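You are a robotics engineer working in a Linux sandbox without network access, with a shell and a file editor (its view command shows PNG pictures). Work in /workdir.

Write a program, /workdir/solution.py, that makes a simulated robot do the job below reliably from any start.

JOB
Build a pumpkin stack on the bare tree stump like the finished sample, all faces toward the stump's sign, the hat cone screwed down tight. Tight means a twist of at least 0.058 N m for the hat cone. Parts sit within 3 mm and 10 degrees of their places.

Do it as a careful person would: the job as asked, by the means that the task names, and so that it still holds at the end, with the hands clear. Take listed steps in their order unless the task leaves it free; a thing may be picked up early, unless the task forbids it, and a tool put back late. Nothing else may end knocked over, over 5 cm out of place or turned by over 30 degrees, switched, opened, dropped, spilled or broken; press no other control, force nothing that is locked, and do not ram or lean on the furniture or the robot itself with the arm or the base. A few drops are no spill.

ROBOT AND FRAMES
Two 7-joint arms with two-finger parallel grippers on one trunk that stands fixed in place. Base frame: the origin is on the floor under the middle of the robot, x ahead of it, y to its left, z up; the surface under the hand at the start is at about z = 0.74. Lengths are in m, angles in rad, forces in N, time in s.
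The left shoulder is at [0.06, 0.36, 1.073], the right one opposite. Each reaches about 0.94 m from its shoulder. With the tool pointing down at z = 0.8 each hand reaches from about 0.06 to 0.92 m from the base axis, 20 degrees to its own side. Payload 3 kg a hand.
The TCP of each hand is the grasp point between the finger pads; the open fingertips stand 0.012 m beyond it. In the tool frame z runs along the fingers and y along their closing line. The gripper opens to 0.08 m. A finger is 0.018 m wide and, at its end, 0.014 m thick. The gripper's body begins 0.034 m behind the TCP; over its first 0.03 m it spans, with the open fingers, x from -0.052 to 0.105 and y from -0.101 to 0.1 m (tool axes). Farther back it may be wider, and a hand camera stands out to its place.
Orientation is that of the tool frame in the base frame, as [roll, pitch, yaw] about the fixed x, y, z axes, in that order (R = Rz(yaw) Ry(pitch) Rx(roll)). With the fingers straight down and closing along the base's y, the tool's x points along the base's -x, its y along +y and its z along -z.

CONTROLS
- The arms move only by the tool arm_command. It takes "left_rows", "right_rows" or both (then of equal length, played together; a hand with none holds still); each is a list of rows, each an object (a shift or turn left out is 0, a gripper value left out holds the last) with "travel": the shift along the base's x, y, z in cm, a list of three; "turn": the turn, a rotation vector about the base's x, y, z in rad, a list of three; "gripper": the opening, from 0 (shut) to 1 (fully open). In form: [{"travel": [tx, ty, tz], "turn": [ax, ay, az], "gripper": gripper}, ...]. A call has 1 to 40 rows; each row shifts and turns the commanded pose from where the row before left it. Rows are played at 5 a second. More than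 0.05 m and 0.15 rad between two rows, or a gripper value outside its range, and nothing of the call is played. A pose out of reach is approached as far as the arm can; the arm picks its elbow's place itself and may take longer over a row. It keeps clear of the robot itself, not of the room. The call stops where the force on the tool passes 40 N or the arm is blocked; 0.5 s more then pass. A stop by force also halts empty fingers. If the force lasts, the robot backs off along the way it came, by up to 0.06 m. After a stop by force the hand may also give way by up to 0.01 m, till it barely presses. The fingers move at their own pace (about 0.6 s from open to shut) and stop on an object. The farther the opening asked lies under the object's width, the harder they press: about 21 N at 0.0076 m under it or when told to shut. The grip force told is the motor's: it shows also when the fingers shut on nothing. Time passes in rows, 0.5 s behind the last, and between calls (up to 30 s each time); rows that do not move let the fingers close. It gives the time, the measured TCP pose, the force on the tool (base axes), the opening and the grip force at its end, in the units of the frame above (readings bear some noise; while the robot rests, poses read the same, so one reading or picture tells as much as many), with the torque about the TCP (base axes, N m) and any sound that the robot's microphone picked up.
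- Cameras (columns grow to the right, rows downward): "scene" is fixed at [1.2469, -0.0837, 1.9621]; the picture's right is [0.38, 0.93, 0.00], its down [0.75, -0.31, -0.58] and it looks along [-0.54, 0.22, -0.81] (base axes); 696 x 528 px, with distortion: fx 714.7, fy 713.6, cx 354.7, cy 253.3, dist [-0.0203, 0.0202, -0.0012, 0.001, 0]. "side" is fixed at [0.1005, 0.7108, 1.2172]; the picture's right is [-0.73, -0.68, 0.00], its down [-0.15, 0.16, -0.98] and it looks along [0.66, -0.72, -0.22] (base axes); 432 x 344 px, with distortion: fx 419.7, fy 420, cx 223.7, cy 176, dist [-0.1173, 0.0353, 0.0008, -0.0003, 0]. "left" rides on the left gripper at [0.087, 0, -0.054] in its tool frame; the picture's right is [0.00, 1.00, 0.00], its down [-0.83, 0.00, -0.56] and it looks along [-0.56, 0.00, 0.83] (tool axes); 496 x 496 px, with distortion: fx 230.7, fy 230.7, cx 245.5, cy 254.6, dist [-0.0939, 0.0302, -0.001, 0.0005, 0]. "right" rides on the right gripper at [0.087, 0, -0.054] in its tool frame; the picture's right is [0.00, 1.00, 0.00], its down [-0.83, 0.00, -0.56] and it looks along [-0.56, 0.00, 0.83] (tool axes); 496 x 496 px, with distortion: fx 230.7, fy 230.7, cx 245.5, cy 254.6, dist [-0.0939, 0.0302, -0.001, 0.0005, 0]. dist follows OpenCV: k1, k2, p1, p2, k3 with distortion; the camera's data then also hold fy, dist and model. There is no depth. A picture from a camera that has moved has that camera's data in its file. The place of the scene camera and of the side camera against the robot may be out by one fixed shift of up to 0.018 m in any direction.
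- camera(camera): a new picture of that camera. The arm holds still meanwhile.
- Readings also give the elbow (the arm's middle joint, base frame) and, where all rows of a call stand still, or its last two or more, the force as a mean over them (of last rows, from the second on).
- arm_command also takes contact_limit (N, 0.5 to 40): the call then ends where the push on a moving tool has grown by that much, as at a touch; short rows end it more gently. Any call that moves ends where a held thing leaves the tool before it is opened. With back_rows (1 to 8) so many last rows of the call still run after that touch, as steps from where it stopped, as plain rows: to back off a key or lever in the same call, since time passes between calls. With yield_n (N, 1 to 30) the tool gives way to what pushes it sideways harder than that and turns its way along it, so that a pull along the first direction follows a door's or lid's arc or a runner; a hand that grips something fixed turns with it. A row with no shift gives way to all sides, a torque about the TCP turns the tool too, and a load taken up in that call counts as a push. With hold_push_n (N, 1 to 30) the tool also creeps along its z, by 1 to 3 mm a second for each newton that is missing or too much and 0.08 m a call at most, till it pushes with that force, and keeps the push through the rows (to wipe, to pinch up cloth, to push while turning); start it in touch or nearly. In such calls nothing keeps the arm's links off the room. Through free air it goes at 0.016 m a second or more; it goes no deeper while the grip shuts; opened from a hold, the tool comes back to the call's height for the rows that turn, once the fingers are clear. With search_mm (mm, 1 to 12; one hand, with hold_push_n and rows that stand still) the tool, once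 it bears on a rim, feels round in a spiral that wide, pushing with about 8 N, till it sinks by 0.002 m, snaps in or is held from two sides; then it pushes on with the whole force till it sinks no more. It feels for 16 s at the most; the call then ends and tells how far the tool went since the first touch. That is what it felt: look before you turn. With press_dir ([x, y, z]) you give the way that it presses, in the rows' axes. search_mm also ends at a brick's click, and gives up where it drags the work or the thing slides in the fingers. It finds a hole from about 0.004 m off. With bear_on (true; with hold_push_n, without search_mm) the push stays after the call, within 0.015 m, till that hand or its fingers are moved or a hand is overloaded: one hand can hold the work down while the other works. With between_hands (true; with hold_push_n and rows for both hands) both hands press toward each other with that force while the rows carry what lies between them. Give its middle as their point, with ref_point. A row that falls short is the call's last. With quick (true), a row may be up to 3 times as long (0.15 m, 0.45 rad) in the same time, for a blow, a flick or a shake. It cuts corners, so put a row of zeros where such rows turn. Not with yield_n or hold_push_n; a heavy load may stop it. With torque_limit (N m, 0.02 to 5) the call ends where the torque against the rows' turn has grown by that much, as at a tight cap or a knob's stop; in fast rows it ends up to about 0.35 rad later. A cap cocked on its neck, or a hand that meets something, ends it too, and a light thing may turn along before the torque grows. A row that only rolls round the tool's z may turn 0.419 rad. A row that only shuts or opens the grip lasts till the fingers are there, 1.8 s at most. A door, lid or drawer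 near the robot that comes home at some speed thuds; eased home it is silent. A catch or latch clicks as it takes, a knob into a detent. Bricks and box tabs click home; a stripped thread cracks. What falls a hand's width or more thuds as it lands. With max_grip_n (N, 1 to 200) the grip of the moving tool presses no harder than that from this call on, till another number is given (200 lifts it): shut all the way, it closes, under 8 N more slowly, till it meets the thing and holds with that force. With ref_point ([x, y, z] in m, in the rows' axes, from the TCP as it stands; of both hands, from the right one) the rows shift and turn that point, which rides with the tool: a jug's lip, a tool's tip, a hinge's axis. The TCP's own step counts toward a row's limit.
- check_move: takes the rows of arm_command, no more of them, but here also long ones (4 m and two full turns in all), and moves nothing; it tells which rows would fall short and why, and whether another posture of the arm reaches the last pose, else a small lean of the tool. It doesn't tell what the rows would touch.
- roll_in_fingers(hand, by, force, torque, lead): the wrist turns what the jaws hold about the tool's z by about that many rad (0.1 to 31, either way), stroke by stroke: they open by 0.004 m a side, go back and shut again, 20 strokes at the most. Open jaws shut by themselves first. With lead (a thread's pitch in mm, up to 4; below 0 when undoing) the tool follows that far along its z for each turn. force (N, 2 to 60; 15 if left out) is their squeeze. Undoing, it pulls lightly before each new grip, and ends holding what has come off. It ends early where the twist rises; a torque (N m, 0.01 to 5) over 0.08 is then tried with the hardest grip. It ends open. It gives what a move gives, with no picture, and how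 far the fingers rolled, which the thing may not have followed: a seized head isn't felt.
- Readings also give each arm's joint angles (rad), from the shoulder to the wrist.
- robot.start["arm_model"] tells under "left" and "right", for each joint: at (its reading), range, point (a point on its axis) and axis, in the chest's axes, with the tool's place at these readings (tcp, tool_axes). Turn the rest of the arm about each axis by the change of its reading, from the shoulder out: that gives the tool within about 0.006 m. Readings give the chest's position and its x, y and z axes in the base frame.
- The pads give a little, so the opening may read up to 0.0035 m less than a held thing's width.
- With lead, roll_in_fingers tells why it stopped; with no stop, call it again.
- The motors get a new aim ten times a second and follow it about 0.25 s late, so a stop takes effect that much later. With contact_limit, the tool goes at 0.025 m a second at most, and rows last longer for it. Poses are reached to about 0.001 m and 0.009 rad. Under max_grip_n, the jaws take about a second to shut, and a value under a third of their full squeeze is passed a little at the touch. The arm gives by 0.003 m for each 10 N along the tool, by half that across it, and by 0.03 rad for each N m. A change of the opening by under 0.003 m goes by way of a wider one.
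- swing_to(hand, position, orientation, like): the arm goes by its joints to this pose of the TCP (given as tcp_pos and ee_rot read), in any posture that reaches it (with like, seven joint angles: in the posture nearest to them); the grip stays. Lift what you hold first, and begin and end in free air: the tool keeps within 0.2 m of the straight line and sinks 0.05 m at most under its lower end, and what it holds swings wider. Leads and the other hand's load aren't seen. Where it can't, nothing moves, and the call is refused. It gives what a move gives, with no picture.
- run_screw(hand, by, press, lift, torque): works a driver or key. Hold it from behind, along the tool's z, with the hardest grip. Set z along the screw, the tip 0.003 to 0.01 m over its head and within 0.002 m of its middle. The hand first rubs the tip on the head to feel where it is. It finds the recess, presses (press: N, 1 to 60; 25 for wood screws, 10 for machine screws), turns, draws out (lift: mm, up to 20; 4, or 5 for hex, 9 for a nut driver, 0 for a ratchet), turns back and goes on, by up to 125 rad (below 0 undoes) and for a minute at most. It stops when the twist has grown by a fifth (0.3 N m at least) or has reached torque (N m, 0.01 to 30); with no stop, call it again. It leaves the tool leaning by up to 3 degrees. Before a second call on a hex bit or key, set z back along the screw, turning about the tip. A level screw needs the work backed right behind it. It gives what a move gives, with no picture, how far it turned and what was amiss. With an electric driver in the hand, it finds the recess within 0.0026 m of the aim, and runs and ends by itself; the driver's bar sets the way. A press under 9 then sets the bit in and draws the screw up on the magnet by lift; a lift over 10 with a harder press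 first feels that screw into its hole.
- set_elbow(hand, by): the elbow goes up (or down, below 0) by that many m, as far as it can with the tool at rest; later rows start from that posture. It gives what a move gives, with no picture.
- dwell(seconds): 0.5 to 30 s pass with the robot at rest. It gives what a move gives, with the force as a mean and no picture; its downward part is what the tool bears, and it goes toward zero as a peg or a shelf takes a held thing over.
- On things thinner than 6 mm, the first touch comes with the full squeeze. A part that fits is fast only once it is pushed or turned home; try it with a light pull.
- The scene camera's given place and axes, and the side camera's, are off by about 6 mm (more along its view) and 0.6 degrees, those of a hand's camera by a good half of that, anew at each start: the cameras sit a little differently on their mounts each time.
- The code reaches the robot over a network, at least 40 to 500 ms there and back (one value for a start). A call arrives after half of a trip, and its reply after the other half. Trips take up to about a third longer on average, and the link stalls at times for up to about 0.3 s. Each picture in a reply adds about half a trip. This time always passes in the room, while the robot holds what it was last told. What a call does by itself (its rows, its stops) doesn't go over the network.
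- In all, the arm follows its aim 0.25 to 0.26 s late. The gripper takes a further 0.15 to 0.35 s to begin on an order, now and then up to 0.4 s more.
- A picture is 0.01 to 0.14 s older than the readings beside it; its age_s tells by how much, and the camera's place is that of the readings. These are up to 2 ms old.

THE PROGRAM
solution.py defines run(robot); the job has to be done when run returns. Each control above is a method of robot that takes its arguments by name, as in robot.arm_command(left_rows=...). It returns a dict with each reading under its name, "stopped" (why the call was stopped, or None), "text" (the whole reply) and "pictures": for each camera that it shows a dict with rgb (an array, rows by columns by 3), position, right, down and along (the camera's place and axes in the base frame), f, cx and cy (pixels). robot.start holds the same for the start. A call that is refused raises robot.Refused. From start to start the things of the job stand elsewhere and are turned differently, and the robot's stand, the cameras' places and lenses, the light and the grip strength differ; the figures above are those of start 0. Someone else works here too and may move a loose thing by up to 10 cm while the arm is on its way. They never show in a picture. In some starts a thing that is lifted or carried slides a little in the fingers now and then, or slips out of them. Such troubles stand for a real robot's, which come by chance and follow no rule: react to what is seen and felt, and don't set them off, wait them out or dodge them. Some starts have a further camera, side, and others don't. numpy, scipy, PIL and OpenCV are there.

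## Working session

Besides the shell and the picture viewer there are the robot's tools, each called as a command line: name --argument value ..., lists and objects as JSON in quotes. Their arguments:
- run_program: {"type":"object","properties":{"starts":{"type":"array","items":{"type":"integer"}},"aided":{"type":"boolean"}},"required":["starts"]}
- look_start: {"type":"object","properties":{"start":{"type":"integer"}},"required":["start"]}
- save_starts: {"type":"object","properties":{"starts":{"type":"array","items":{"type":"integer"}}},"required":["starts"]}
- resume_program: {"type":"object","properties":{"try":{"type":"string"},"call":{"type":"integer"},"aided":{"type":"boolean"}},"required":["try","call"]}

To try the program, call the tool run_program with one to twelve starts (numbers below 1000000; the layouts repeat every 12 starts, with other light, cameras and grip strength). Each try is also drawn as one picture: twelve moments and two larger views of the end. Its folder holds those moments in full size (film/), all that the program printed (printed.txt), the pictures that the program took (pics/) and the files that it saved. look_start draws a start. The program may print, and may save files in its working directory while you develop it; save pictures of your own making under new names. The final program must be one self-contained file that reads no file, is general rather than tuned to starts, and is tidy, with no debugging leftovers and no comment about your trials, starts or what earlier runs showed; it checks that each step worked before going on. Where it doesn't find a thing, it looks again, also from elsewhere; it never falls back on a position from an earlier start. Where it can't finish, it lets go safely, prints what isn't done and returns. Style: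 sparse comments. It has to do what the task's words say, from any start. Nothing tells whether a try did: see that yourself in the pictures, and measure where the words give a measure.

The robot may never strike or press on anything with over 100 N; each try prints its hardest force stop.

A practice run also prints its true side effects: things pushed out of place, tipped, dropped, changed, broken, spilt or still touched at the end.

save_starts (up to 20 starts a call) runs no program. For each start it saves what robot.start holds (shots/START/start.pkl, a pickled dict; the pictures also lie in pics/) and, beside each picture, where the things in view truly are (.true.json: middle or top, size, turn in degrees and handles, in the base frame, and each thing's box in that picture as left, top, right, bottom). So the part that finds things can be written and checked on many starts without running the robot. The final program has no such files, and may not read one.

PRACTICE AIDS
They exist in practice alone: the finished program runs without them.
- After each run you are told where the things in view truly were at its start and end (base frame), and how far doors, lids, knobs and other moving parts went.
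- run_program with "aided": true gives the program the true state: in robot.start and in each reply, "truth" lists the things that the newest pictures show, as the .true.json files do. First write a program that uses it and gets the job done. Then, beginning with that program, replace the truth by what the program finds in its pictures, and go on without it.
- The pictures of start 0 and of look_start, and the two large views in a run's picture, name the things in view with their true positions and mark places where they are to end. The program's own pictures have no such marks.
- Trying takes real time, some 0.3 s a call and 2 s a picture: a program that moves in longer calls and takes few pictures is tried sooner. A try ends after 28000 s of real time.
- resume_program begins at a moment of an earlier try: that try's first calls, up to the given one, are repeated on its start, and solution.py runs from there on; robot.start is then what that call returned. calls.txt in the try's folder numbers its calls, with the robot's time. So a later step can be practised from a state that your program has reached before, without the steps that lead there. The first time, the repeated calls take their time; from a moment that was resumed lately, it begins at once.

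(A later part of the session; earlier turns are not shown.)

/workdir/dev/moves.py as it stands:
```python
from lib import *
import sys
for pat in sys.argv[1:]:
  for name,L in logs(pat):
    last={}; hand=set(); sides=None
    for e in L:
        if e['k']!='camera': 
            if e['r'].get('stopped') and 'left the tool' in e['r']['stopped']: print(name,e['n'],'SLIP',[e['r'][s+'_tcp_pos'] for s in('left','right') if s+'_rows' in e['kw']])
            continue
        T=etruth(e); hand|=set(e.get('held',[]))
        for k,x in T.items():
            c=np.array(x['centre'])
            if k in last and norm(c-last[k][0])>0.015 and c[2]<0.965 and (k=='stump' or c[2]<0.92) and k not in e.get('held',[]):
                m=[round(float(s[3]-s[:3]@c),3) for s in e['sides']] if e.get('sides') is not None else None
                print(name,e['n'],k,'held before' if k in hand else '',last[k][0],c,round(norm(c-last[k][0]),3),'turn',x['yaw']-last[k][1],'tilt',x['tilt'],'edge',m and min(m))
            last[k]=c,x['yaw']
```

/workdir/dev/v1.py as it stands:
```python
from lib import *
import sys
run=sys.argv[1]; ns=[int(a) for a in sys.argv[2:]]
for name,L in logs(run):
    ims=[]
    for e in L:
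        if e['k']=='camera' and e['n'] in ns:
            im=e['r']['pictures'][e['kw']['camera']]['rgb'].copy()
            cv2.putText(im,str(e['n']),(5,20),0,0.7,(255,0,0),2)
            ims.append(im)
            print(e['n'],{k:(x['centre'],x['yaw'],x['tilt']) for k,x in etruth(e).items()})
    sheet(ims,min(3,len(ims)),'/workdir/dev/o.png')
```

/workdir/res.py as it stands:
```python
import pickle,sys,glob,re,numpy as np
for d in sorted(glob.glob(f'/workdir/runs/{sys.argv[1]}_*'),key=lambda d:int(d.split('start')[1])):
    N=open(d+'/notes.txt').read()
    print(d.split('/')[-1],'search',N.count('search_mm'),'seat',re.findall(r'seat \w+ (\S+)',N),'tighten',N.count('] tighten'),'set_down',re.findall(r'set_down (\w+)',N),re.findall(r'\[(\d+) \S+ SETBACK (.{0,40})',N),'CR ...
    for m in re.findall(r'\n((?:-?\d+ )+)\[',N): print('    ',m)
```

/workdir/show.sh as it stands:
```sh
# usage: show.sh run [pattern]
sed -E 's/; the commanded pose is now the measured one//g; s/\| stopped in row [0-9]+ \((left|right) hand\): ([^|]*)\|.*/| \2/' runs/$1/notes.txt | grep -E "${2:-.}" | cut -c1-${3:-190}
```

run_program --starts '[48,49,50,51,52,53,54,55,56,57,58,59]' --aided true

```text
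start 48: the program ran to its end; ended at 593 s after 259 calls; force stops 0; side effects: none; picture: runs/020_start48/film.png
truly, at the start (base frame, m): bare tree stump middle [0.744, 0.213, 0.959], turned -123.0 degrees; large pumpkin head middle [0.902, 0.217, 0.9], turned -137.0 degrees; middle pumpkin head middle [0.673, 0.132, 0.897], turned 96.0 degrees; small pumpkin head middle [0.65, 0.344, 0.894], turned -156.0 degrees; hat brim middle [0.589, 0.278, 0.887], turned -142.0 degrees; hat cone middle [0.822, 0.123, 0.905], turned 122.0 degrees; notebook middle [0.449, 0.59, 0.886], turned 135.0 degrees; finished sample stack middle [0.799, 0.41, 0.979], turned -45.0 degrees
truly, at the end (base frame, m): bare tree stump middle [0.703, 0.224, 0.959], turned -116.0 degrees; large pumpkin head middle [0.703, 0.224, 0.93], turned -118.0 degrees; middle pumpkin head middle [0.703, 0.224, 0.967], turned -116.0 degrees; small pumpkin head middle [0.703, 0.225, 0.998], turned -117.0 degrees; hat brim middle [0.703, 0.224, 1.02], turned -118.0 degrees; hat cone middle [0.703, 0.224, 1.052], turned 101.0 degrees; finished sample stack middle [0.799, 0.41, 0.979], turned -45.0 degrees
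truly, parts that move: top white drawer tower drawer slides from 0 (shut) to 304 (open) mm: 0 at the start, 0 to 0 on the way, 0 at the end; second white drawer tower drawer slides from 0 (shut) to 304 (open) mm: 0 at the start, 0 to 0 on the way, 0 at the end; top drawer slides from 0 (shut) to 304 (open) mm: 0 at the start, 0 to 0 on the way, 0 at the end
Setback: the hand met something on its way down.
Setback: the fingers have lost their hold.
t 593 calls 259 cpu 27

start 49: the program ran to its end; ended at 563 s after 218 calls; force stops 0; side effects: none; picture: runs/020_start49/film.png
truly, at the start (base frame, m): bare tree stump middle [0.737, 0.268, 0.959], turned -47.0 degrees; large pumpkin head middle [0.658, 0.344, 0.9], turned -113.0 degrees; middle pumpkin head middle [0.783, 0.113, 0.897], turned 137.0 degrees; small pumpkin head middle [0.729, 0.057, 0.894], turned -132.0 degrees; hat brim middle [0.633, 0.191, 0.887], turned -12.0 degrees; hat cone middle [0.884, 0.297, 0.905], turned -84.0 degrees; notebook middle [0.449, 0.59, 0.886], turned 135.0 degrees
truly, at the end (base frame, m): bare tree stump middle [0.734, 0.265, 0.959], turned -47.0 degrees; large pumpkin head middle [0.734, 0.265, 0.93], turned -47.0 degrees; middle pumpkin head middle [0.734, 0.265, 0.967], turned -48.0 degrees; small pumpkin head middle [0.734, 0.265, 0.998], turned -48.0 degrees; hat brim middle [0.734, 0.265, 1.02], turned 42.0 degrees; hat cone middle [0.734, 0.265, 1.052], turned -91.0 degrees; finished sample stack middle [0.799, 0.41, 0.979], turned -45.0 degrees
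truly, parts that move: top white drawer tower drawer slides from 0 (shut) to 304 (open) mm: 0 at the start, 0 to 0 on the way, 0 at the end; top drawer slides from 0 (shut) to 304 (open) mm: 0 at the start, 0 to 0 on the way, 0 at the end; second white drawer tower drawer slides from 0 (shut) to 304 (open) mm: 0 at the start, 0 to 0 on the way, 0 at the end
t 562 calls 218 cpu 21

start 50: the program ran to its end; ended at 504 s after 227 calls; force stops 0; side effects: none; picture: runs/020_start50/film.png
truly, at the start (base frame, m): bare tree stump middle [0.481, -0.368, 0.959], turned -122.0 degrees; large pumpkin head middle [0.592, -0.214, 0.9], turned 106.0 degrees; middle pumpkin head middle [0.464, -0.477, 0.897], turned -179.0 degrees; small pumpkin head middle [0.659, -0.393, 0.894], turned 174.0 degrees; hat brim middle [0.467, -0.215, 0.887], turned 146.0 degrees; hat cone middle [0.552, -0.475, 0.905], turned -179.0 degrees; notebook middle [0.585, 0.1, 0.886], turned 90.0 degrees; finished sample stack middle [0.705, -0.275, 0.979], turned -90.0 degrees
truly, at the end (base frame, m): bare tree stump middle [0.482, -0.367, 0.959], turned -121.0 degrees; large pumpkin head middle [0.482, -0.367, 0.93], turned -120.0 degrees; middle pumpkin head middle [0.481, -0.367, 0.967], turned -121.0 degrees; small pumpkin head middle [0.482, -0.367, 0.998], turned -121.0 degrees; hat brim middle [0.481, -0.367, 1.02], turned 149.0 degrees; hat cone middle [0.482, -0.367, 1.052], turned 157.0 degrees; finished sample stack middle [0.705, -0.275, 0.979], turned -90.0 degrees
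truly, parts that move: top white drawer tower drawer slides from 0 (shut) to 304 (open) mm: 0 at the start, 0 to 0 on the way, 0 at the end; top drawer slides from 0 (shut) to 304 (open) mm: 0 at the start, 0 to 0 on the way, 0 at the end; second white drawer tower drawer slides from 0 (shut) to 304 (open) mm: 0 at the start, 0 to 0 on the way, 0 at the end
t 504 calls 227 cpu 24

start 51: the program ran to its end; ended at 1164 s after 433 calls; force stops 0; side effects: stack large on the floor; picture: runs/020_start51/film.png
truly, at the start (base frame, m): bare tree stump middle [0.565, -0.363, 0.959], turned -82.0 degrees; large pumpkin head middle [0.572, -0.22, 0.9], turned -88.0 degrees; middle pumpkin head middle [0.653, -0.257, 0.897], turned 139.0 degrees; small pumpkin head middle [0.466, -0.392, 0.894], turned -125.0 degrees; hat brim middle [0.557, -0.477, 0.887], turned -175.0 degrees; hat cone middle [0.7, -0.415, 0.905], turned -19.0 degrees; notebook middle [0.635, 0.1, 0.886], turned 90.0 degrees; finished sample stack middle [0.755, -0.275, 0.979], turned -90.0 degrees
truly, at the end (base frame, m): bare tree stump middle [0.565, -0.363, 0.959], turned -82.0 degrees; large pumpkin head middle [0.344, 0.396, 0.02], turned 51.0 degrees; middle pumpkin head middle [0.653, -0.257, 0.897], turned 139.0 degrees; small pumpkin head middle [0.466, -0.392, 0.894], turned -125.0 degrees; hat brim middle [0.557, -0.477, 0.887], turned -175.0 degrees; hat cone middle [0.7, -0.415, 0.905], turned -19.0 degrees; finished sample stack middle [0.755, -0.275, 0.979], turned -90.0 degrees
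truly, parts that move: top white drawer tower drawer slides from 0 (shut) to 304 (open) mm: 0 at the start, 0 to 0 on the way, 0 at the end; top drawer slides from 0 (shut) to 304 (open) mm: 0 at the start, 0 to 0 on the way, 0 at the end; second white drawer tower drawer slides from 0 (shut) to 304 (open) mm: 0 at the start, 0 to 0 on the way, 0 at the end
Setback: the fingers have lost their hold.
Setback: the orange pumpkin lies otherwise than it seemed.
Setback: the fingers have lost their hold.
Setback: the orange pumpkin is nowhere to be seen.
Setback: the orange pumpkin is nowhere to be seen.
Setback: the orange pumpkin is nowhere to be seen.
Setback: the orange pumpkin is nowhere to be seen.
Setback: the orange pumpkin is nowhere to be seen.
Setback: the orange pumpkin is nowhere to be seen.
Setback: the orange pumpkin is nowhere to be seen.
Setback: the orange pumpkin is nowhere to be seen.
Setback: the orange pumpkin is nowhere to be seen.
Setback: the orange pumpkin is nowhere to be seen.
Setback: the orange pumpkin is nowhere to be seen.
Setback: the orange pumpkin is nowhere to be seen.
Not done: orange pumpkin, green pumpkin, purple pumpkin, hat brim, hat cone (the orange pumpkin could not be put in its place).
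t 1164 calls 433 cpu 76

start 52: the program ran to its end; ended at 513 s after 214 calls; force stops 0; side effects: none; picture: runs/020_start52/film.png
truly, at the start (base frame, m): bare tree stump middle [0.638, 0.159, 0.959], turned -128.0 degrees; large pumpkin head middle [0.636, 0.362, 0.9], turned -135.0 degrees; middle pumpkin head middle [0.734, 0.044, 0.897], turned 38.0 degrees; small pumpkin head middle [0.83, 0.145, 0.894], turned -35.0 degrees; hat brim middle [0.716, 0.258, 0.887], turned -142.0 degrees; hat cone middle [0.903, 0.235, 0.905], turned 37.0 degrees; notebook middle [0.414, 0.555, 0.886], turned 135.0 degrees; finished sample stack middle [0.764, 0.375, 0.979], turned -45.0 degrees; purple t-shirt middle [0.578, -0.567, 0.746], its own corners (two of the hem, then the upper outer ends) [[0.328, -0.529, 0.742], [0.54, -0.316, 0.742], [0.812, -0.476, 0.743], [0.487, -0.801, 0.747]], the middle of its top edge [0.706, -0.694, 0.746], 100% lying open
truly, at the end (base frame, m): bare tree stump middle [0.64, 0.158, 0.959], turned -126.0 degrees; large pumpkin head middle [0.64, 0.158, 0.93], turned -125.0 degrees; middle pumpkin head middle [0.64, 0.158, 0.967], turned -126.0 degrees; small pumpkin head middle [0.64, 0.158, 0.998], turned -126.0 degrees; hat brim middle [0.64, 0.158, 1.02], turned -126.0 degrees; hat cone middle [0.64, 0.158, 1.052], turned 14.0 degrees; finished sample stack middle [0.764, 0.375, 0.979], turned -45.0 degrees
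truly, parts that move: top drawer slides from 0 (shut) to 304 (open) mm: 0 at the start, 0 to 0 on the way, 0 at the end; top white drawer tower drawer slides from 0 (shut) to 304 (open) mm: 0 at the start, 0 to 0 on the way, 0 at the end; second white drawer tower drawer slides from 0 (shut) to 304 (open) mm: 0 at the start, 0 to 0 on the way, 0 at the end
t 513 calls 214 cpu 20

start 53: the program ran to its end; ended at 527 s after 219 calls; force stops 0; side effects: none; picture: runs/020_start53/film.png
truly, at the start (base frame, m): bare tree stump middle [0.541, -0.318, 0.959], turned -81.0 degrees; large pumpkin head middle [0.577, -0.169, 0.9], turned -65.0 degrees; middle pumpkin head middle [0.45, -0.433, 0.897], turned -32.0 degrees; small pumpkin head middle [0.451, -0.171, 0.894], turned 180.0 degrees; hat brim middle [0.57, -0.428, 0.887], turned -72.0 degrees; hat cone middle [0.443, -0.231, 0.905], turned -36.0 degrees; notebook middle [0.585, 0.15, 0.886], turned 90.0 degrees; finished sample stack middle [0.705, -0.225, 0.979], turned -90.0 degrees; top drawer middle [0.577, 0.15, 0.729], slid to 0.0 (shut 0.0, open 0.304)
truly, at the end (base frame, m): bare tree stump middle [0.541, -0.32, 0.959], turned -78.0 degrees; large pumpkin head middle [0.541, -0.32, 0.93], turned -78.0 degrees; middle pumpkin head middle [0.542, -0.32, 0.967], turned -77.0 degrees; small pumpkin head middle [0.541, -0.32, 0.998], turned -78.0 degrees; hat brim middle [0.542, -0.32, 1.02], turned -78.0 degrees; hat cone middle [0.541, -0.32, 1.052], turned -37.0 degrees; finished sample stack middle [0.705, -0.225, 0.979], turned -90.0 degrees
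truly, parts that move: top drawer slides from 0 (shut) to 304 (open) mm: 0 at the start, 0 to 0 on the way, 0 at the end; top white drawer tower drawer slides from 0 (shut) to 304 (open) mm: 0 at the start, 0 to 0 on the way, 0 at the end; second white drawer tower drawer slides from 0 (shut) to 304 (open) mm: 0 at the start, 0 to 0 on the way, 0 at the end
t 527 calls 219 cpu 24

start 54: the program ran to its end; ended at 1062 s after 419 calls; force stops 0; side effects: none; picture: runs/020_start54/film.png
truly, at the start (base frame, m): bare tree stump middle [0.629, 0.159, 0.959], turned -99.0 degrees; large pumpkin head middle [0.836, 0.228, 0.9], turned -173.0 degrees; middle pumpkin head middle [0.668, 0.369, 0.897], turned -135.0 degrees; small pumpkin head middle [0.704, 0.268, 0.894], turned 20.0 degrees; hat brim middle [0.782, 0.112, 0.887], turned 104.0 degrees; hat cone middle [0.922, 0.301, 0.905], turned 116.0 degrees; notebook middle [0.449, 0.59, 0.886], turned 135.0 degrees
truly, at the end (base frame, m): bare tree stump middle [0.629, 0.159, 0.959], turned -99.0 degrees; large pumpkin head middle [0.63, 0.159, 0.93], turned -100.0 degrees; middle pumpkin head middle [0.668, 0.369, 0.897], turned -135.0 degrees; small pumpkin head middle [0.704, 0.268, 0.894], turned 20.0 degrees; hat brim middle [0.782, 0.112, 0.887], turned 104.0 degrees; hat cone middle [0.922, 0.301, 0.905], turned 116.0 degrees; finished sample stack middle [0.799, 0.41, 0.979], turned -45.0 degrees
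truly, parts that move: top white drawer tower drawer slides from 0 (shut) to 304 (open) mm: 0 at the start, 0 to 0 on the way, 0 at the end; second white drawer tower drawer slides from 0 (shut) to 304 (open) mm: 0 at the start, 0 to 0 on the way, 0 at the end; top drawer slides from 0 (shut) to 304 (open) mm: 0 at the start, 0 to 0 on the way, 0 at the end
Setback: the green pumpkin is nowhere to be seen.
Setback: the green pumpkin is nowhere to be seen.
Setback: the green pumpkin is nowhere to be seen.
Setback: the green pumpkin is nowhere to be seen.
Setback: the green pumpkin is nowhere to be seen.
Setback: the green pumpkin is nowhere to be seen.
Setback: the green pumpkin is nowhere to be seen.
Setback: the green pumpkin is nowhere to be seen.
Setback: the green pumpkin is nowhere to be seen.
Setback: the green pumpkin is nowhere to be seen.
Setback: the green pumpkin is nowhere to be seen.
Setback: the green pumpkin is nowhere to be seen.
Setback: the arm was stopped on its way.
Setback: the arm was stopped on its way.
Setback: the arm was stopped on its way.
Setback: the arm was stopped on its way.
Setback: the arm was stopped on its way.
Setback: the arm was stopped on its way.
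Not done: green pumpkin, purple pumpkin, hat brim, hat cone (the green pumpkin could not be put in its place).
t 1062 calls 419 cpu 62

start 55: the program ran to its end; ended at 1070 s after 358 calls; force stops 0; side effects: none; picture: runs/020_start55/film.png
truly, at the start (base frame, m): bare tree stump middle [0.646, 0.158, 0.959], turned 87.0 degrees; large pumpkin head middle [0.566, 0.267, 0.9], turned 89.0 degrees; middle pumpkin head middle [0.776, 0.102, 0.897], turned -24.0 degrees; small pumpkin head middle [0.753, 0.21, 0.894], turned 62.0 degrees; hat brim middle [0.83, 0.271, 0.887], turned -51.0 degrees; hat cone middle [0.918, 0.249, 0.905], turned -28.0 degrees; notebook middle [0.414, 0.555, 0.886], turned 135.0 degrees; finished sample stack middle [0.764, 0.375, 0.979], turned -45.0 degrees
truly, at the end (base frame, m): bare tree stump middle [0.647, 0.157, 0.959], turned 90.0 degrees; large pumpkin head middle [0.647, 0.157, 0.93], turned 90.0 degrees; middle pumpkin head middle [0.647, 0.157, 0.967], turned 91.0 degrees; small pumpkin head middle [0.647, 0.157, 0.998], turned 90.0 degrees; hat brim middle [0.647, 0.157, 1.02], turned -91.0 degrees; hat cone middle [0.647, 0.157, 1.052], turned -44.0 degrees; finished sample stack middle [0.764, 0.375, 0.979], turned -45.0 degrees
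truly, parts that move: top white drawer tower drawer slides from 0 (shut) to 304 (open) mm: 0 at the start, 0 to 0 on the way, 0 at the end; top drawer slides from 0 (shut) to 304 (open) mm: 0 at the start, 0 to 0 on the way, 0 at the end; second white drawer tower drawer slides from 0 (shut) to 304 (open) mm: 0 at the start, 0 to 0 on the way, 0 at the end
Setback: the fingers have lost their hold.
Setback: the fingers have lost their hold.
Setback: the fingers have lost their hold.
Setback: the purple pumpkin lies otherwise than it seemed.
t 1070 calls 358 cpu 53

start 56: the program ran to its end; ended at 609 s after 283 calls; force stops 0; side effects: none; picture: runs/020_start56/film.png
truly, at the start (base frame, m): bare tree stump middle [0.851, 0.274, 0.959], turned -22.0 degrees; large pumpkin head middle [0.649, 0.371, 0.9], turned -42.0 degrees; middle pumpkin head middle [0.648, 0.269, 0.897], turned -53.0 degrees; small pumpkin head middle [0.595, 0.317, 0.894], turned -29.0 degrees; hat brim middle [0.789, 0.173, 0.887], turned -136.0 degrees; hat cone middle [0.716, 0.394, 0.905], turned 126.0 degrees; notebook middle [0.484, 0.626, 0.886], turned 135.0 degrees
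truly, at the end (base frame, m): bare tree stump middle [0.852, 0.273, 0.959], turned -18.0 degrees; large pumpkin head middle [0.852, 0.273, 0.93], turned -21.0 degrees; middle pumpkin head middle [0.852, 0.273, 0.967], turned -18.0 degrees; small pumpkin head middle [0.852, 0.273, 0.998], turned -19.0 degrees; hat brim middle [0.852, 0.273, 1.02], turned -19.0 degrees; hat cone middle [0.852, 0.273, 1.052], turned 90.0 degrees; finished sample stack middle [0.834, 0.445, 0.979], turned -45.0 degrees
truly, parts that move: top drawer slides from 0 (shut) to 304 (open) mm: 0 at the start, 0 to 0 on the way, 0 at the end; top white drawer tower drawer slides from 0 (shut) to 304 (open) mm: 0 at the start, 0 to 0 on the way, 0 at the end; second white drawer tower drawer slides from 0 (shut) to 304 (open) mm: 0 at the start, 0 to 0 on the way, 0 at the end
t 609 calls 283 cpu 17

start 57: the program ran to its end; ended at 635 s after 271 calls; force stops 0; side effects: none; picture: runs/020_start57/film.png
truly, at the start (base frame, m): bare tree stump middle [0.746, 0.257, 0.959], turned -48.0 degrees; large pumpkin head middle [0.65, 0.349, 0.9], turned -126.0 degrees; middle pumpkin head middle [0.727, 0.115, 0.897], turned 108.0 degrees; small pumpkin head middle [0.585, 0.263, 0.894], turned -100.0 degrees; hat brim middle [0.879, 0.319, 0.887], turned -125.0 degrees; hat cone middle [0.809, 0.175, 0.905], turned 46.0 degrees; notebook middle [0.414, 0.626, 0.886], turned 135.0 degrees; finished sample stack middle [0.764, 0.445, 0.979], turned -45.0 degrees
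truly, at the end (base frame, m): bare tree stump middle [0.717, 0.27, 0.959], turned -46.0 degrees; large pumpkin head middle [0.717, 0.27, 0.93], turned -46.0 degrees; middle pumpkin head middle [0.717, 0.27, 0.967], turned -46.0 degrees; small pumpkin head middle [0.717, 0.27, 0.998], turned -46.0 degrees; hat brim middle [0.716, 0.27, 1.02], turned -137.0 degrees; hat cone middle [0.717, 0.27, 1.052], turned 40.0 degrees; finished sample stack middle [0.764, 0.445, 0.979], turned -45.0 degrees
truly, parts that move: top white drawer tower drawer slides from 0 (shut) to 304 (open) mm: 0 at the start, 0 to 0 on the way, 0 at the end; top drawer slides from 0 (shut) to 304 (open) mm: 0 at the start, 0 to 0 on the way, 0 at the end; second white drawer tower drawer slides from 0 (shut) to 304 (open) mm: 0 at the start, 0 to 0 on the way, 0 at the end
Setback: the orange pumpkin is not where it was.
Setback: the fingers have lost their hold.
t 635 calls 271 cpu 32

start 58: the program ran to its end; ended at 573 s after 226 calls; force stops 0; side effects: none; picture: runs/020_start58/film.png
truly, at the start (base frame, m): bare tree stump middle [0.529, -0.333, 0.959], turned 82.0 degrees; large pumpkin head middle [0.567, -0.219, 0.9], turned -48.0 degrees; middle pumpkin head middle [0.655, -0.32, 0.897], turned 172.0 degrees; small pumpkin head middle [0.46, -0.225, 0.894], turned 168.0 degrees; hat brim middle [0.674, -0.437, 0.887], turned 85.0 degrees; hat cone middle [0.658, -0.253, 0.905], turned 5.0 degrees; notebook middle [0.635, 0.15, 0.886], turned 90.0 degrees
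truly, at the end (base frame, m): bare tree stump middle [0.53, -0.333, 0.959], turned 85.0 degrees; large pumpkin head middle [0.53, -0.333, 0.93], turned 85.0 degrees; middle pumpkin head middle [0.53, -0.333, 0.967], turned 85.0 degrees; small pumpkin head middle [0.53, -0.333, 0.998], turned 85.0 degrees; hat brim middle [0.53, -0.333, 1.02], turned 84.0 degrees; hat cone middle [0.53, -0.333, 1.052], turned -17.0 degrees; finished sample stack middle [0.755, -0.225, 0.979], turned -90.0 degrees
truly, parts that move: top white drawer tower drawer slides from 0 (shut) to 304 (open) mm: 0 at the start, 0 to 0 on the way, 0 at the end; top drawer slides from 0 (shut) to 304 (open) mm: 0 at the start, 0 to 0 on the way, 0 at the end; second white drawer tower drawer slides from 0 (shut) to 304 (open) mm: 0 at the start, 0 to 0 on the way, 0 at the end
Setback: the orange pumpkin is not where it was.
t 573 calls 226 cpu 23

start 59: the program ran to its end; ended at 564 s after 232 calls; force stops 0; side effects: none; picture: runs/020_start59/film.png
truly, at the start (base frame, m): bare tree stump middle [0.514, -0.337, 0.959], turned 91.0 degrees; large pumpkin head middle [0.433, -0.206, 0.9], turned 30.0 degrees; middle pumpkin head middle [0.554, -0.237, 0.897], turned -172.0 degrees; small pumpkin head middle [0.689, -0.399, 0.894], turned 30.0 degrees; hat brim middle [0.496, -0.436, 0.887], turned -2.0 degrees; hat cone middle [0.424, -0.279, 0.905], turned 7.0 degrees; notebook middle [0.585, 0.15, 0.886], turned 90.0 degrees; finished sample stack middle [0.705, -0.225, 0.979], turned -90.0 degrees
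truly, at the end (base frame, m): bare tree stump middle [0.602, -0.375, 0.959], turned 95.0 degrees; large pumpkin head middle [0.602, -0.375, 0.93], turned 93.0 degrees; middle pumpkin head middle [0.602, -0.376, 0.967], turned 97.0 degrees; small pumpkin head middle [0.602, -0.375, 0.998], turned 94.0 degrees; hat brim middle [0.602, -0.375, 1.02], turned 4.0 degrees; hat cone middle [0.602, -0.375, 1.052], turned -7.0 degrees; finished sample stack middle [0.705, -0.225, 0.979], turned -90.0 degrees
truly, parts that move: top white drawer tower drawer slides from 0 (shut) to 304 (open) mm: 0 at the start, 0 to 0 on the way, 0 at the end; top drawer slides from 0 (shut) to 304 (open) mm: 0 at the start, 0 to 0 on the way, 0 at the end; second white drawer tower drawer slides from 0 (shut) to 304 (open) mm: 0 at the start, 0 to 0 on the way, 0 at the end
t 564 calls 232 cpu 24
```

```bash
cd /workdir; cp -r src src_020; python res.py 020 | cut -c1-260; cd dev; python moves.py '020*' | cut -c1-150; cd ..; bash show.sh 020_start51 'SETB|pick|set_down|roll_|thread|call|s\] +orange err|seat' 170 | head -24; bash show.sh 020_start48 'SETB|pick|call' 200 | grep -B3 'met some'; cd dev; python v1.py 020_start54 4 6 8
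```

```text
020_start48 search 3 seat ['-0.2', '-0.1', '-0.3', '-0.2', '3.9', '0.6'] tighten 1 set_down ['stump'] [('11', 'the hand met something on its way down'), ('28', 'the fingers have lost their hold')] 
     7 9 9 3 10 6 7 11 9 12 10 14 14 
020_start49 search 2 seat ['0.0', '-0.1', '0.1', '-0.2', '4.3', '0.0'] tighten 1 set_down [] [] 
     9 5 7 13 13 15 10 12 
020_start50 search 1 seat ['0.1', '-0.0', '-0.2', '0.2', '4.7', '-0.1'] tighten 1 set_down [] [] 
     5 14 7 8 8 9 11 14 9 13 19 
020_start51 search 0 seat ['inf', 'inf', 'inf', 'inf', 'inf', 'inf', 'inf', 'inf', 'inf', 'inf', 'inf', 'inf', 'inf', 'inf', 'inf', 'inf', 'inf', 'inf', 'inf', 'inf', 'inf', 'inf', 'inf', 'inf', 'inf', 'inf', 'inf', 'inf', 'inf', 'inf', 'inf', 'inf', 'inf', 'i
020_start52 search 3 seat ['-0.1', '-0.5', '0.0', '-0.2', '4.0', '0.4'] tighten 1 set_down [] [] 
     5 17 13 11 17 
020_start53 search 3 seat ['-0.1', '-1.1', '0.3', '0.1', '2.4', '-0.0'] tighten 1 set_down [] [] 
     12 9 13 15 11 
020_start54 search 0 seat ['0.3', 'inf', 'inf', 'inf', 'inf', 'inf', 'inf', 'inf', 'inf', 'inf', 'inf', 'inf', 'inf', 'inf', 'inf', 'inf', 'inf', 'inf', 'inf', 'inf', 'inf', 'inf', 'inf', 'inf', 'inf', 'inf', 'inf', 'inf', 'inf', 'inf', 'inf', 'inf', 'inf', 'i
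020_start55 search 3 seat ['0.7', '-0.1', '0.4', '-0.3', '2.0', '-1.0'] tighten 1 set_down ['purple', 'purple'] [('85', 'the fingers have lost their hold'), ('155', 'the fingers have lost their hold'), ('193', 'the fingers have lost their hold'), ('206', 'the 
     11 11 10 6 14 16 10 14 
020_start56 search 4 seat ['-0.5', '-0.9', '-1.1', '-0.1', '3.5', '0.1'] tighten 1 set_down [] [] 
     7 6 8 7 6 10 10 7 6 8 7 -4 11 14 9 16 19 
020_start57 search 2 seat ['0.1', '-0.1', '-0.9', '-0.3', '2.7', '-0.5'] tighten 1 set_down ['stump'] [('21', 'the orange pumpkin is not where it was'), ('43', 'the fingers have lost their hold')] 
     5 6 6 8 17 5 7 13 16 
020_start58 search 1 seat ['-0.3', '-0.3', '-1.0', '-1.2', '1.2', '-4.1'] tighten 1 set_down [] [('21', 'the orange pumpkin is not where it was')] 
     7 11 12 16 13 
020_start59 search 3 seat ['0.0', '-0.5', '-0.1', '-0.8', '4.1', '-0.2'] tighten 1 set_down [] [] 
     7 10 7 11 13 10 14 14 
020_start48 14 stump  [0.744 0.213 0.959] [0.761 0.165 0.959] 0.051 turn 3.0 tilt 0 edge 0.114
020_start48 28 SLIP [[0.8981, 0.2169, 0.9917]]
020_start48 53 stump  [0.761 0.165 0.959] [0.701 0.224 0.959] 0.084 turn 0.0 tilt 0 edge 0.112
020_start51 19 SLIP [[0.5673, -0.3178, 1.1292]]
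020_start51 22 orange  [ 0.572 -0.22   0.9  ] [ 0.469 -0.274  0.9  ] 0.116 turn -9.0 tilt 180 edge 0.03
020_start51 51 orange held before [ 0.543 -0.261  1.128] [ 0.532 -0.268  0.908] 0.22 turn 0.0 tilt 114 edge 0.093
020_start51 74 orange held before [ 0.543 -0.262  1.131] [ 0.549 -0.264  0.9  ] 0.231 turn 5.0 tilt 180 edge 0.106
020_start51 102 orange held before [ 0.542 -0.261  1.13 ] [ 0.532 -0.267  0.908] 0.222 turn -4.0 tilt 114 edge 0.093
020_start51 123 SLIP [[0.5424, -0.2612, 1.13]]
020_start51 126 orange held before [ 0.532 -0.267  0.908] [0.344 0.396 0.02 ] 1.124 turn 42.0 tilt 0 edge -0.554
020_start55 85 SLIP [[0.7538, 0.209, 1.0402]]
020_start55 88 purple  [0.753 0.21  0.894] [0.736 0.13  0.894] 0.082 turn -151.0 tilt 180 edge 0.118
020_start55 117 purple held before [0.606 0.241 1.128] [0.605 0.24  0.901] 0.227 turn 1.0 tilt 114 edge 0.104
020_start55 140 purple held before [0.591 0.3   1.13 ] [0.59  0.299 0.901] 0.229 turn 0.0 tilt 114 edge 0.051
020_start55 155 SLIP [[0.5932, 0.2935, 1.1306]]
020_start55 158 purple held before [0.59  0.299 0.901] [0.702 0.202 0.894] 0.148 turn -20.0 tilt 0 edge 0.148
020_start55 182 purple held before [0.806 0.172 1.127] [0.806 0.172 0.894] 0.233 turn 0.0 tilt 0 edge 0.099
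020_start55 193 SLIP [[0.7679, 0.1741, 1.13]]
020_start55 196 purple held before [0.806 0.172 0.894] [0.783 0.177 0.894] 0.024 turn -38.0 tilt 0 edge 0.119
020_start57 21 orange  [0.65  0.349 0.9  ] [0.67  0.406 0.9  ] 0.06 turn 1.0 tilt 0 edge 0.082
020_start57 43 SLIP [[0.6687, 0.4067, 0.9958]]
020_start57 46 orange  [0.67  0.406 0.9  ] [0.672 0.384 0.9  ] 0.022 turn 8.0 tilt 0 edge 0.099
020_start57 150 stump  [0.746 0.256 0.959] [0.716 0.271 0.959] 0.034 turn 0.0 tilt 0 edge 0.158
020_start58 21 orange  [ 0.567 -0.219  0.9  ] [ 0.641 -0.151  0.9  ] 0.1 turn -1.0 tilt 0 edge 0.046
020_start59 13 stump  [ 0.514 -0.337  0.959] [ 0.599 -0.376  0.959] 0.094 turn 1.0 tilt 0 edge 0.118
[8 18s]      orange err [0.4 0.9 0.1] yaw -0.1 tilt 0/0 True  v3
[8 18s] pick orange pumpkin [ 0.5724 -0.2191  0.9021  3.1416  0.    ]
[13 36s]      orange err [-0.5  0.7  0.1] yaw -0.6 tilt 0/0 True  v5
[18 45s] thread orange pumpkin
[19 50s]   call {} z 1.1292 F [-0.2, -0.6, 0.2] M 0.03 | the held thing left the tool 
[19 50s] SETBACK the fingers have lost their hold
[22 55s]      orange err [0.2 1.1 0. ] yaw -173.0 tilt 0/180 False  v1
[26 66s]      orange err [0.  0.7 0. ] yaw 179.4 tilt 0/180 False  v3
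[30 76s]      orange err [0.  0.9 0. ] yaw 7.0 tilt 180/180 True True v5
[30 76s] pick orange pumpkin [ 0.469  -0.2731  0.9     2.3562 -0.4   ]
[36 94s]      orange err [0.4 0.8 0. ] yaw 7.0 tilt 180/180 True True v7
[41 103s] roll_upright orange pumpkin
[47 127s]   call {'contact_limit': 3} z 0.909 F [-0.2, 0.2, -0.6] M -0.05 | the force on the tool changed by as much as was asked; the commanded pose now lies on the row'
[51 138s]      orange err [-0.4  0.3 -7.5] yaw 174.6 tilt 66/114 True False v1
[55 150s]      orange err [-0.1  0.1 -7.5] yaw 172.5 tilt 66/114 True False v3
[55 150s] pick orange pumpkin [ 0.5319 -0.2679  0.9092  2.1817 -0.4   ]
[59 162s]      orange err [ 0.1  0.2 -7.5] yaw 172.2 tilt 66/114 True False v5
[64 172s] roll_upright orange pumpkin
[74 208s]      orange err [-0.6  0.2  0.6] yaw -118.0 tilt 0/180 False  v1
[78 219s]      orange err [-0.5  0.2  0.6] yaw -88.5 tilt 0/180 False  v3
[82 234s]      orange err [-0.5  0.2  0.6] yaw 62.0 tilt 180/180 True True v5
[82 234s] pick orange pumpkin [ 0.5485 -0.2638  0.9006  2.1817 -0.4   ]
[87 252s]      orange err [-0.3  0.3  0.6] yaw 62.0 tilt 180/180 True True v7
[92 262s] roll_upright orange pumpkin
[11 32s]   call {'contact_limit': 5} z 1.0501 F [0.1, 0.0, -0.1] M 0.03 | the force on the tool changed by as much as was asked; the commanded pose now lies on the row's line, as far along as the tool
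[11 32s] SETBACK the hand met something on its way down
4 {'stump': ([0.629, 0.159, 0.959], -99.0, 0), 'orange': ([0.836, 0.228, 0.9], -173.0, 0), 'green': ([0.668, 0.369, 0.897], -135.0, 0), 'purple': ([0.704, 0.268, 0.894], 20.0, 0), 'brim': ([0.782, 0.112, 0.887], 104.0, 0), 'cone': ([0.922, 0.301, 0.905], 116.0, 0), 'sample': ([0.799, 0.41, 0.979], -45.0, 0)}
6 {'stump': ([0.629, 0.159, 0.959], -99.0, 0), 'orange': ([0.836, 0.228, 0.9], -173.0, 0), 'green': ([0.668, 0.369, 0.897], -135.0, 0), 'purple': ([0.704, 0.268, 0.894], 20.0, 0), 'brim': ([0.782, 0.112, 0.887], 104.0, 0), 'cone': ([0.922, 0.301, 0.905], 116.0, 0), 'sample': ([0.799, 0.41, 0.979], -45.0, 0)}
8 {'stump': ([0.629, 0.159, 0.959], -99.0, 0), 'orange': ([0.836, 0.228, 0.9], -173.0, 0), 'green': ([0.668, 0.369, 0.897], -135.0, 0), 'purple': ([0.704, 0.268, 0.894], 20.0, 0), 'brim': ([0.782, 0.112, 0.887], 104.0, 0), 'cone': ([0.922, 0.301, 0.905], 116.0, 0), 'sample': ([0.799, 0.41, 0.979], -45.0, 0)}
```

View /workdir/dev/o.png

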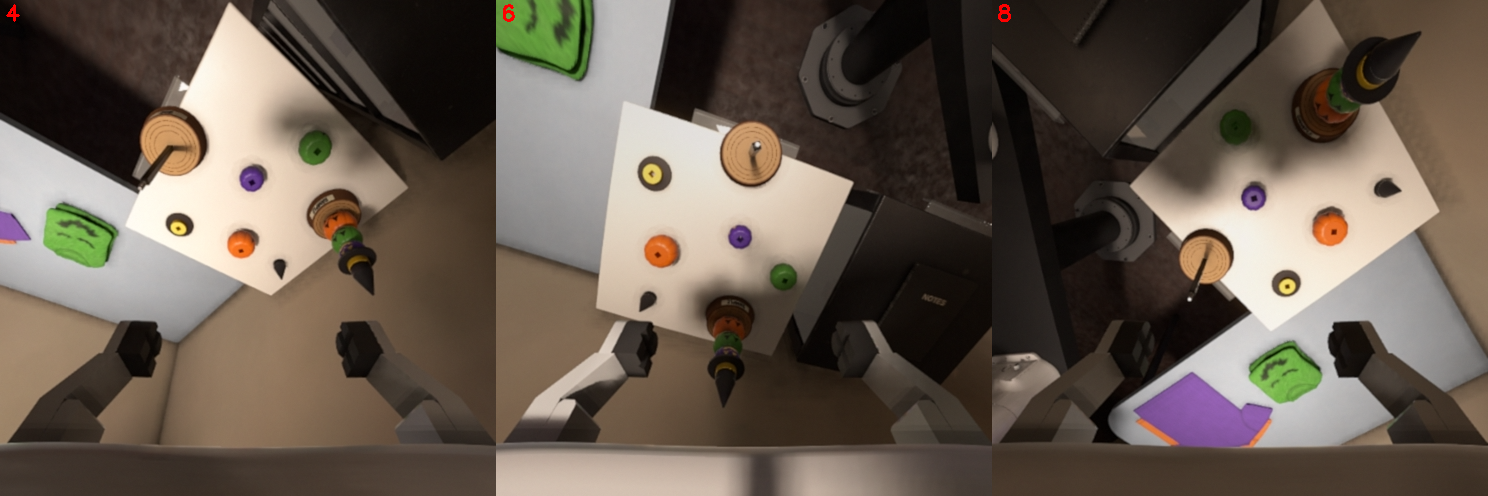

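```bash
cd /workdir; wc -l src/*.py; cat src/a_base.py src/b_things.py
```

```text
   75 src/a_base.py
  136 src/b_things.py
  156 src/c_view.py
  273 src/d_scene.py
  150 src/e_arm.py
  217 src/f_plan.py
  373 src/g_job.py
   77 src/z_debug.py
 1457 total
import itertools

import cv2
import numpy as np
from scipy import ndimage
from scipy.spatial.transform import Rotation as Rot

TAU = 2 * np.pi
UP = np.array([0.0, 0.0, 1.0])
ROUND = np.radians(np.arange(360.0))


class Setback(Exception):
    """A step did not work out; it may be tried again after a fresh look."""


def wrap(angle, period=TAU):
    return (angle + period / 2) % period - period / 2


def norm(v):
    return np.linalg.norm(v, axis=-1)


def unit(v):
    return v / (norm(v)[..., None] + 1e-12)


def dot(a, b):
    return np.einsum("...i,...i", a, b)


def heading(angle):
    return np.stack([np.cos(angle), np.sin(angle), np.zeros_like(angle)], -1)


def bearing(v):
    return np.arctan2(v[..., 1], v[..., 0])


def turned(rotvec):
    return Rot.from_rotvec(rotvec).as_matrix()


def grid(*ranges):
    return np.stack(np.meshgrid(*ranges, indexing="ij"), -1).reshape(-1, len(ranges))


class Frame:
    def __init__(self, at, axes=np.eye(3)):
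        self.at, self.axes = np.array(at, float), axes

    def __matmul__(self, inner):
        return Frame(self.outer(inner.at), self.axes @ inner.axes)

    def inverse(self):
        return Frame(-self.at @ self.axes, self.axes.T)

    def outer(self, points):
        return points @ self.axes.T + self.at

    def inner(self, points):
        return (points - self.at) @ self.axes

    def nudged(self, twist):
        return self @ Frame(twist[:3], turned(twist[3:]))

    def facing(self, yaw):
        return Frame(self.at, turned(UP * yaw))

    @property
    def yaw(self):
        return bearing(self.axes[:, 0])


POST_TOP, STUD_TOP = 0.146, 0.158
LOWEST_GRIP = 0.0175
DARK = (-0.35, -0.35, -0.3)
NO_BULK = np.zeros((0, 4))
# Range of hue in degrees, range of saturation, least relative step at the rim.
PAINTS = {"orange": (8, 29, 0.66, 1, 0.2), "green": (70, 140, 0.3, 1, 0.2), "purple": (240, 340, 0.25, 1, 0.2),
          "yellow": (37, 68, 0.28, 1, 0.25), "wood": (21, 42, 0.28, 0.87, 0.07), "black": (0, 360, 0, 0.5, 0.5),
          "bark": (0, 360, 0, 1, 0.25), "plaster": (22, 45, 0.2, 0.62, 0)}


def ring(radius, z, count=48):
    return heading(np.linspace(0, TAU, count, endpoint=False)) * radius + UP * z


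def lathe(*profile):
    return np.concatenate([ring(radius, z) for radius, z in profile])


def square(width, *levels):
    return grid([-width / 2, width / 2], [-width / 2, width / 2], levels)


def balls(size, z, radius=0.0, count=1):
    return np.c_[ring(radius, z, count), np.full(count, size)]


class Thing:
    """A shape round the z axis with its foot at the origin and its front toward x.

    Outlines are convex point sets, each with the colour step from outside to inside it; later
    ones cover earlier ones. The paints are those of the first outlines. The bulk is a set of
    balls that blocks sight and motion. The tumbles are the tilts at which it may lie after a fall.
    """

    def __init__(self, name, paints, outlines, bulk, grip=(0, 0), folds=1, tumbles=()):
        self.name, self.paints, self.upright = name, paints, (outlines, np.concatenate(bulk), grip)
        self.radius, self.height = outlines[0][0][:, 0].max(), outlines[len(paints) - 1][0][:, 2].max()
        self.twins, self.tumbles, self.seat = ROUND[::360 // folds], tumbles, 0.0
        self.frame, self.views, self.front_known, self.top_known, self.fallen = None, [], False, True, False
        self.lay(0)

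    def lay(self, tilt):
        """Take the shape that the thing has at rest with its top tipped so far toward x."""
        (outlines, bulk, grip), rest = self.upright, Frame(0 * UP)
        if tilt:
            (body, step), axes = outlines[0], turned([0, tilt, 0])
            waist = axes[:, 2] * body[body[:, 0] > 0.95 * self.radius, 2].mean()
            rest = Frame([-waist[0], 0, -min((shape @ axes[2]).min() for shape, _ in outlines)], axes)
            outlines, bulk = [(rest.outer(body), step)], np.c_[rest.outer(bulk[:, :3]), bulk[:, 3]]
            grip = max(rest.at[2] + waist[2], LOWEST_GRIP), 2 * self.radius - 0.001
        shown = 0 if tilt else len(self.paints) - 1
        self.tilt, self.outlines, self.bulk, (self.grip_height, self.grip_width) = tilt, outlines, bulk, grip
        self.rest, self.paint, (self.painted, self.step) = rest, self.paints[shown], outlines[shown]

    def rests(self, step):
        lying = [(tilt, yaw) for tilt in self.tumbles for yaw in ROUND[::step if tilt < np.pi else 360]]
        return [(0, 0)] + lying * self.fallen

    def plain(self, points):
        return np.ones(len(points), bool)


class Pumpkin(Thing):
    def __init__(self, paint, radius, height, step, hole_step):
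        def girth(u):
            return radius * (1 - 0.3 * abs(u) ** 2.66)

        u = np.sin(np.linspace(-1.4, 1.4, 15)) / np.sin(1.4)
        outlines = [(lathe(*zip(girth(u), (1 + u) * height / 2)), step), (square(0.0087, height), hole_step)]
        grip = max(height / 2 + 0.002, LOWEST_GRIP), 2 * radius - 0.002
        super().__init__(f"{paint} pumpkin", [paint], outlines, [balls(radius, height / 2)], grip, tumbles=(1.15, TAU / 4))
        u, self.flip = np.linspace(-0.64, 0.64, 20)[:, None], Frame(UP * height, turned([np.pi, 0, 0]))
        self.skin = np.stack([ring(girth(v), (1 + v) * height / 2, 360) for v in u[:, 0]])
        aside = abs(wrap(ROUND))
        eyes = (u > 0) & (abs(aside - 0.335) < 0.22 * (1 - u / 0.55))
        mouth = (u < 0.5 * aside**2 - 0.37) & (u > 2 * np.maximum(aside - 0.38, 0) - 0.62)
        self.front = (eyes | mouth) / eyes.sum()

    def plain(self, points):
        """Whether points lie off the face, whose dark edges would pass for the outline."""
        return (abs(bearing(points)) > 0.72) | (points[:, 2] > 0.8 * self.height) | bool(self.tilt)

    def marked(self, colours, seen):
        paint = np.maximum(colours @ (self.step - np.mean(self.step)), 0)
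        paint = np.where(seen, paint, np.median(paint[seen]))
        halves = [ndimage.grey_closing(half, (1, width), mode="wrap") for half, width in zip(np.split(paint, 2), (71, 41))]
        return 2 * (1 - (paint + 2) / (np.concatenate(halves) + 2))


class Stump(Thing):
    def __init__(self):
        outlines = [(lathe((0.0497, 0), (0.0426, 0.03)), DARK), (lathe((0.0426, 0.03)), (1, 0, -1)),
                    (square(0.0078, 0.03, POST_TOP), DARK)]
        bulk = [balls(0.019, 0.013, 0.033, 12)] + [balls(0.0065, z) for z in np.linspace(0.03, 0.152, 13)]
        super().__init__("stump", ["bark", "wood"], outlines, bulk, (STUD_TOP + 0.002, 0.006))
        self.bark = Thing("bark", ["bark"], outlines, bulk)
        z = np.array([0.005, 0.007, 0.009, 0.017, 0.019, 0.021])[:, None]
        self.skin = np.stack([ring(0.0497 - 0.237 * v, v, 360) for v in z[:, 0]])
        self.front = (z > 0.013) * np.clip(37.5 - np.degrees(abs(wrap(ROUND))), 0, 1)
        self.front /= self.front.sum()

    @staticmethod
    def marked(colours, seen):
        light = colours[..., 1:].mean(-1)
        bark = light[:3].min(0)
        rise = ndimage.grey_closing(np.where(seen, light - bark, 0), (1, 27), mode="wrap")
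        return rise / np.maximum(ndimage.maximum_filter(rise, (1, 13), mode="wrap"), 1.6 * bark + 4)


def make_parts():
    brim = [(lathe((0.028, 0), (0.028, 0.004)), DARK), (lathe((0.0148, 0.004), (0.0148, 0.014)), (0.6, 0.4, -1)),
            (square(0.0086, 0.014), (-0.5, -0.5, 0.5))]
    brim_bulk = [balls(0.008, 0, 0.022, 10), balls(0.017, 0.003)]
    cone = [(lathe((0.0144, 0), (0.014, 0.0126), (0.0014, 0.05)), DARK)]
    cone_bulk = [balls(0.016, 0.008), balls(0.011, 0.027), balls(0.007, 0.044)]
    return [Pumpkin("orange", 0.0283, 0.040, (0.92, -0.78, -0.38), (-0.6, -0.3, -0.1)),
            Pumpkin("green", 0.0241, 0.034, (-0.68, 1.12, -0.68), DARK),
            Pumpkin("purple", 0.0203, 0.0286, (0.12, -1.08, 0.72), DARK),
            Thing("hat brim", ["black", "yellow"], brim, brim_bulk, (0.0185, 0.029), folds=4, tumbles=[np.pi]),
            Thing("hat cone", ["black"], cone, cone_bulk, (0.018, 0.028), folds=12, tumbles=[1.91])]


def stacked(things):
    """Give each thing its seat in the stack and return the whole stack as one thing."""
    outlines, bulk, seat = [], [], 0.0
    for thing in things:
        outlines += [(shape + UP * seat, step) for shape, step in thing.outlines[:len(thing.paints)]]
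        bulk.append(thing.bulk + [0, 0, seat, 0.002])
        thing.seat, seat = seat, seat + thing.height
    return Thing("sample", things[0].paints, outlines, bulk)


def bulk_of(things):
    return np.concatenate([np.c_[t.frame.outer(t.bulk[:, :3]), t.bulk[:, 3]] for t in things if t.frame] + [NO_BULK])
```

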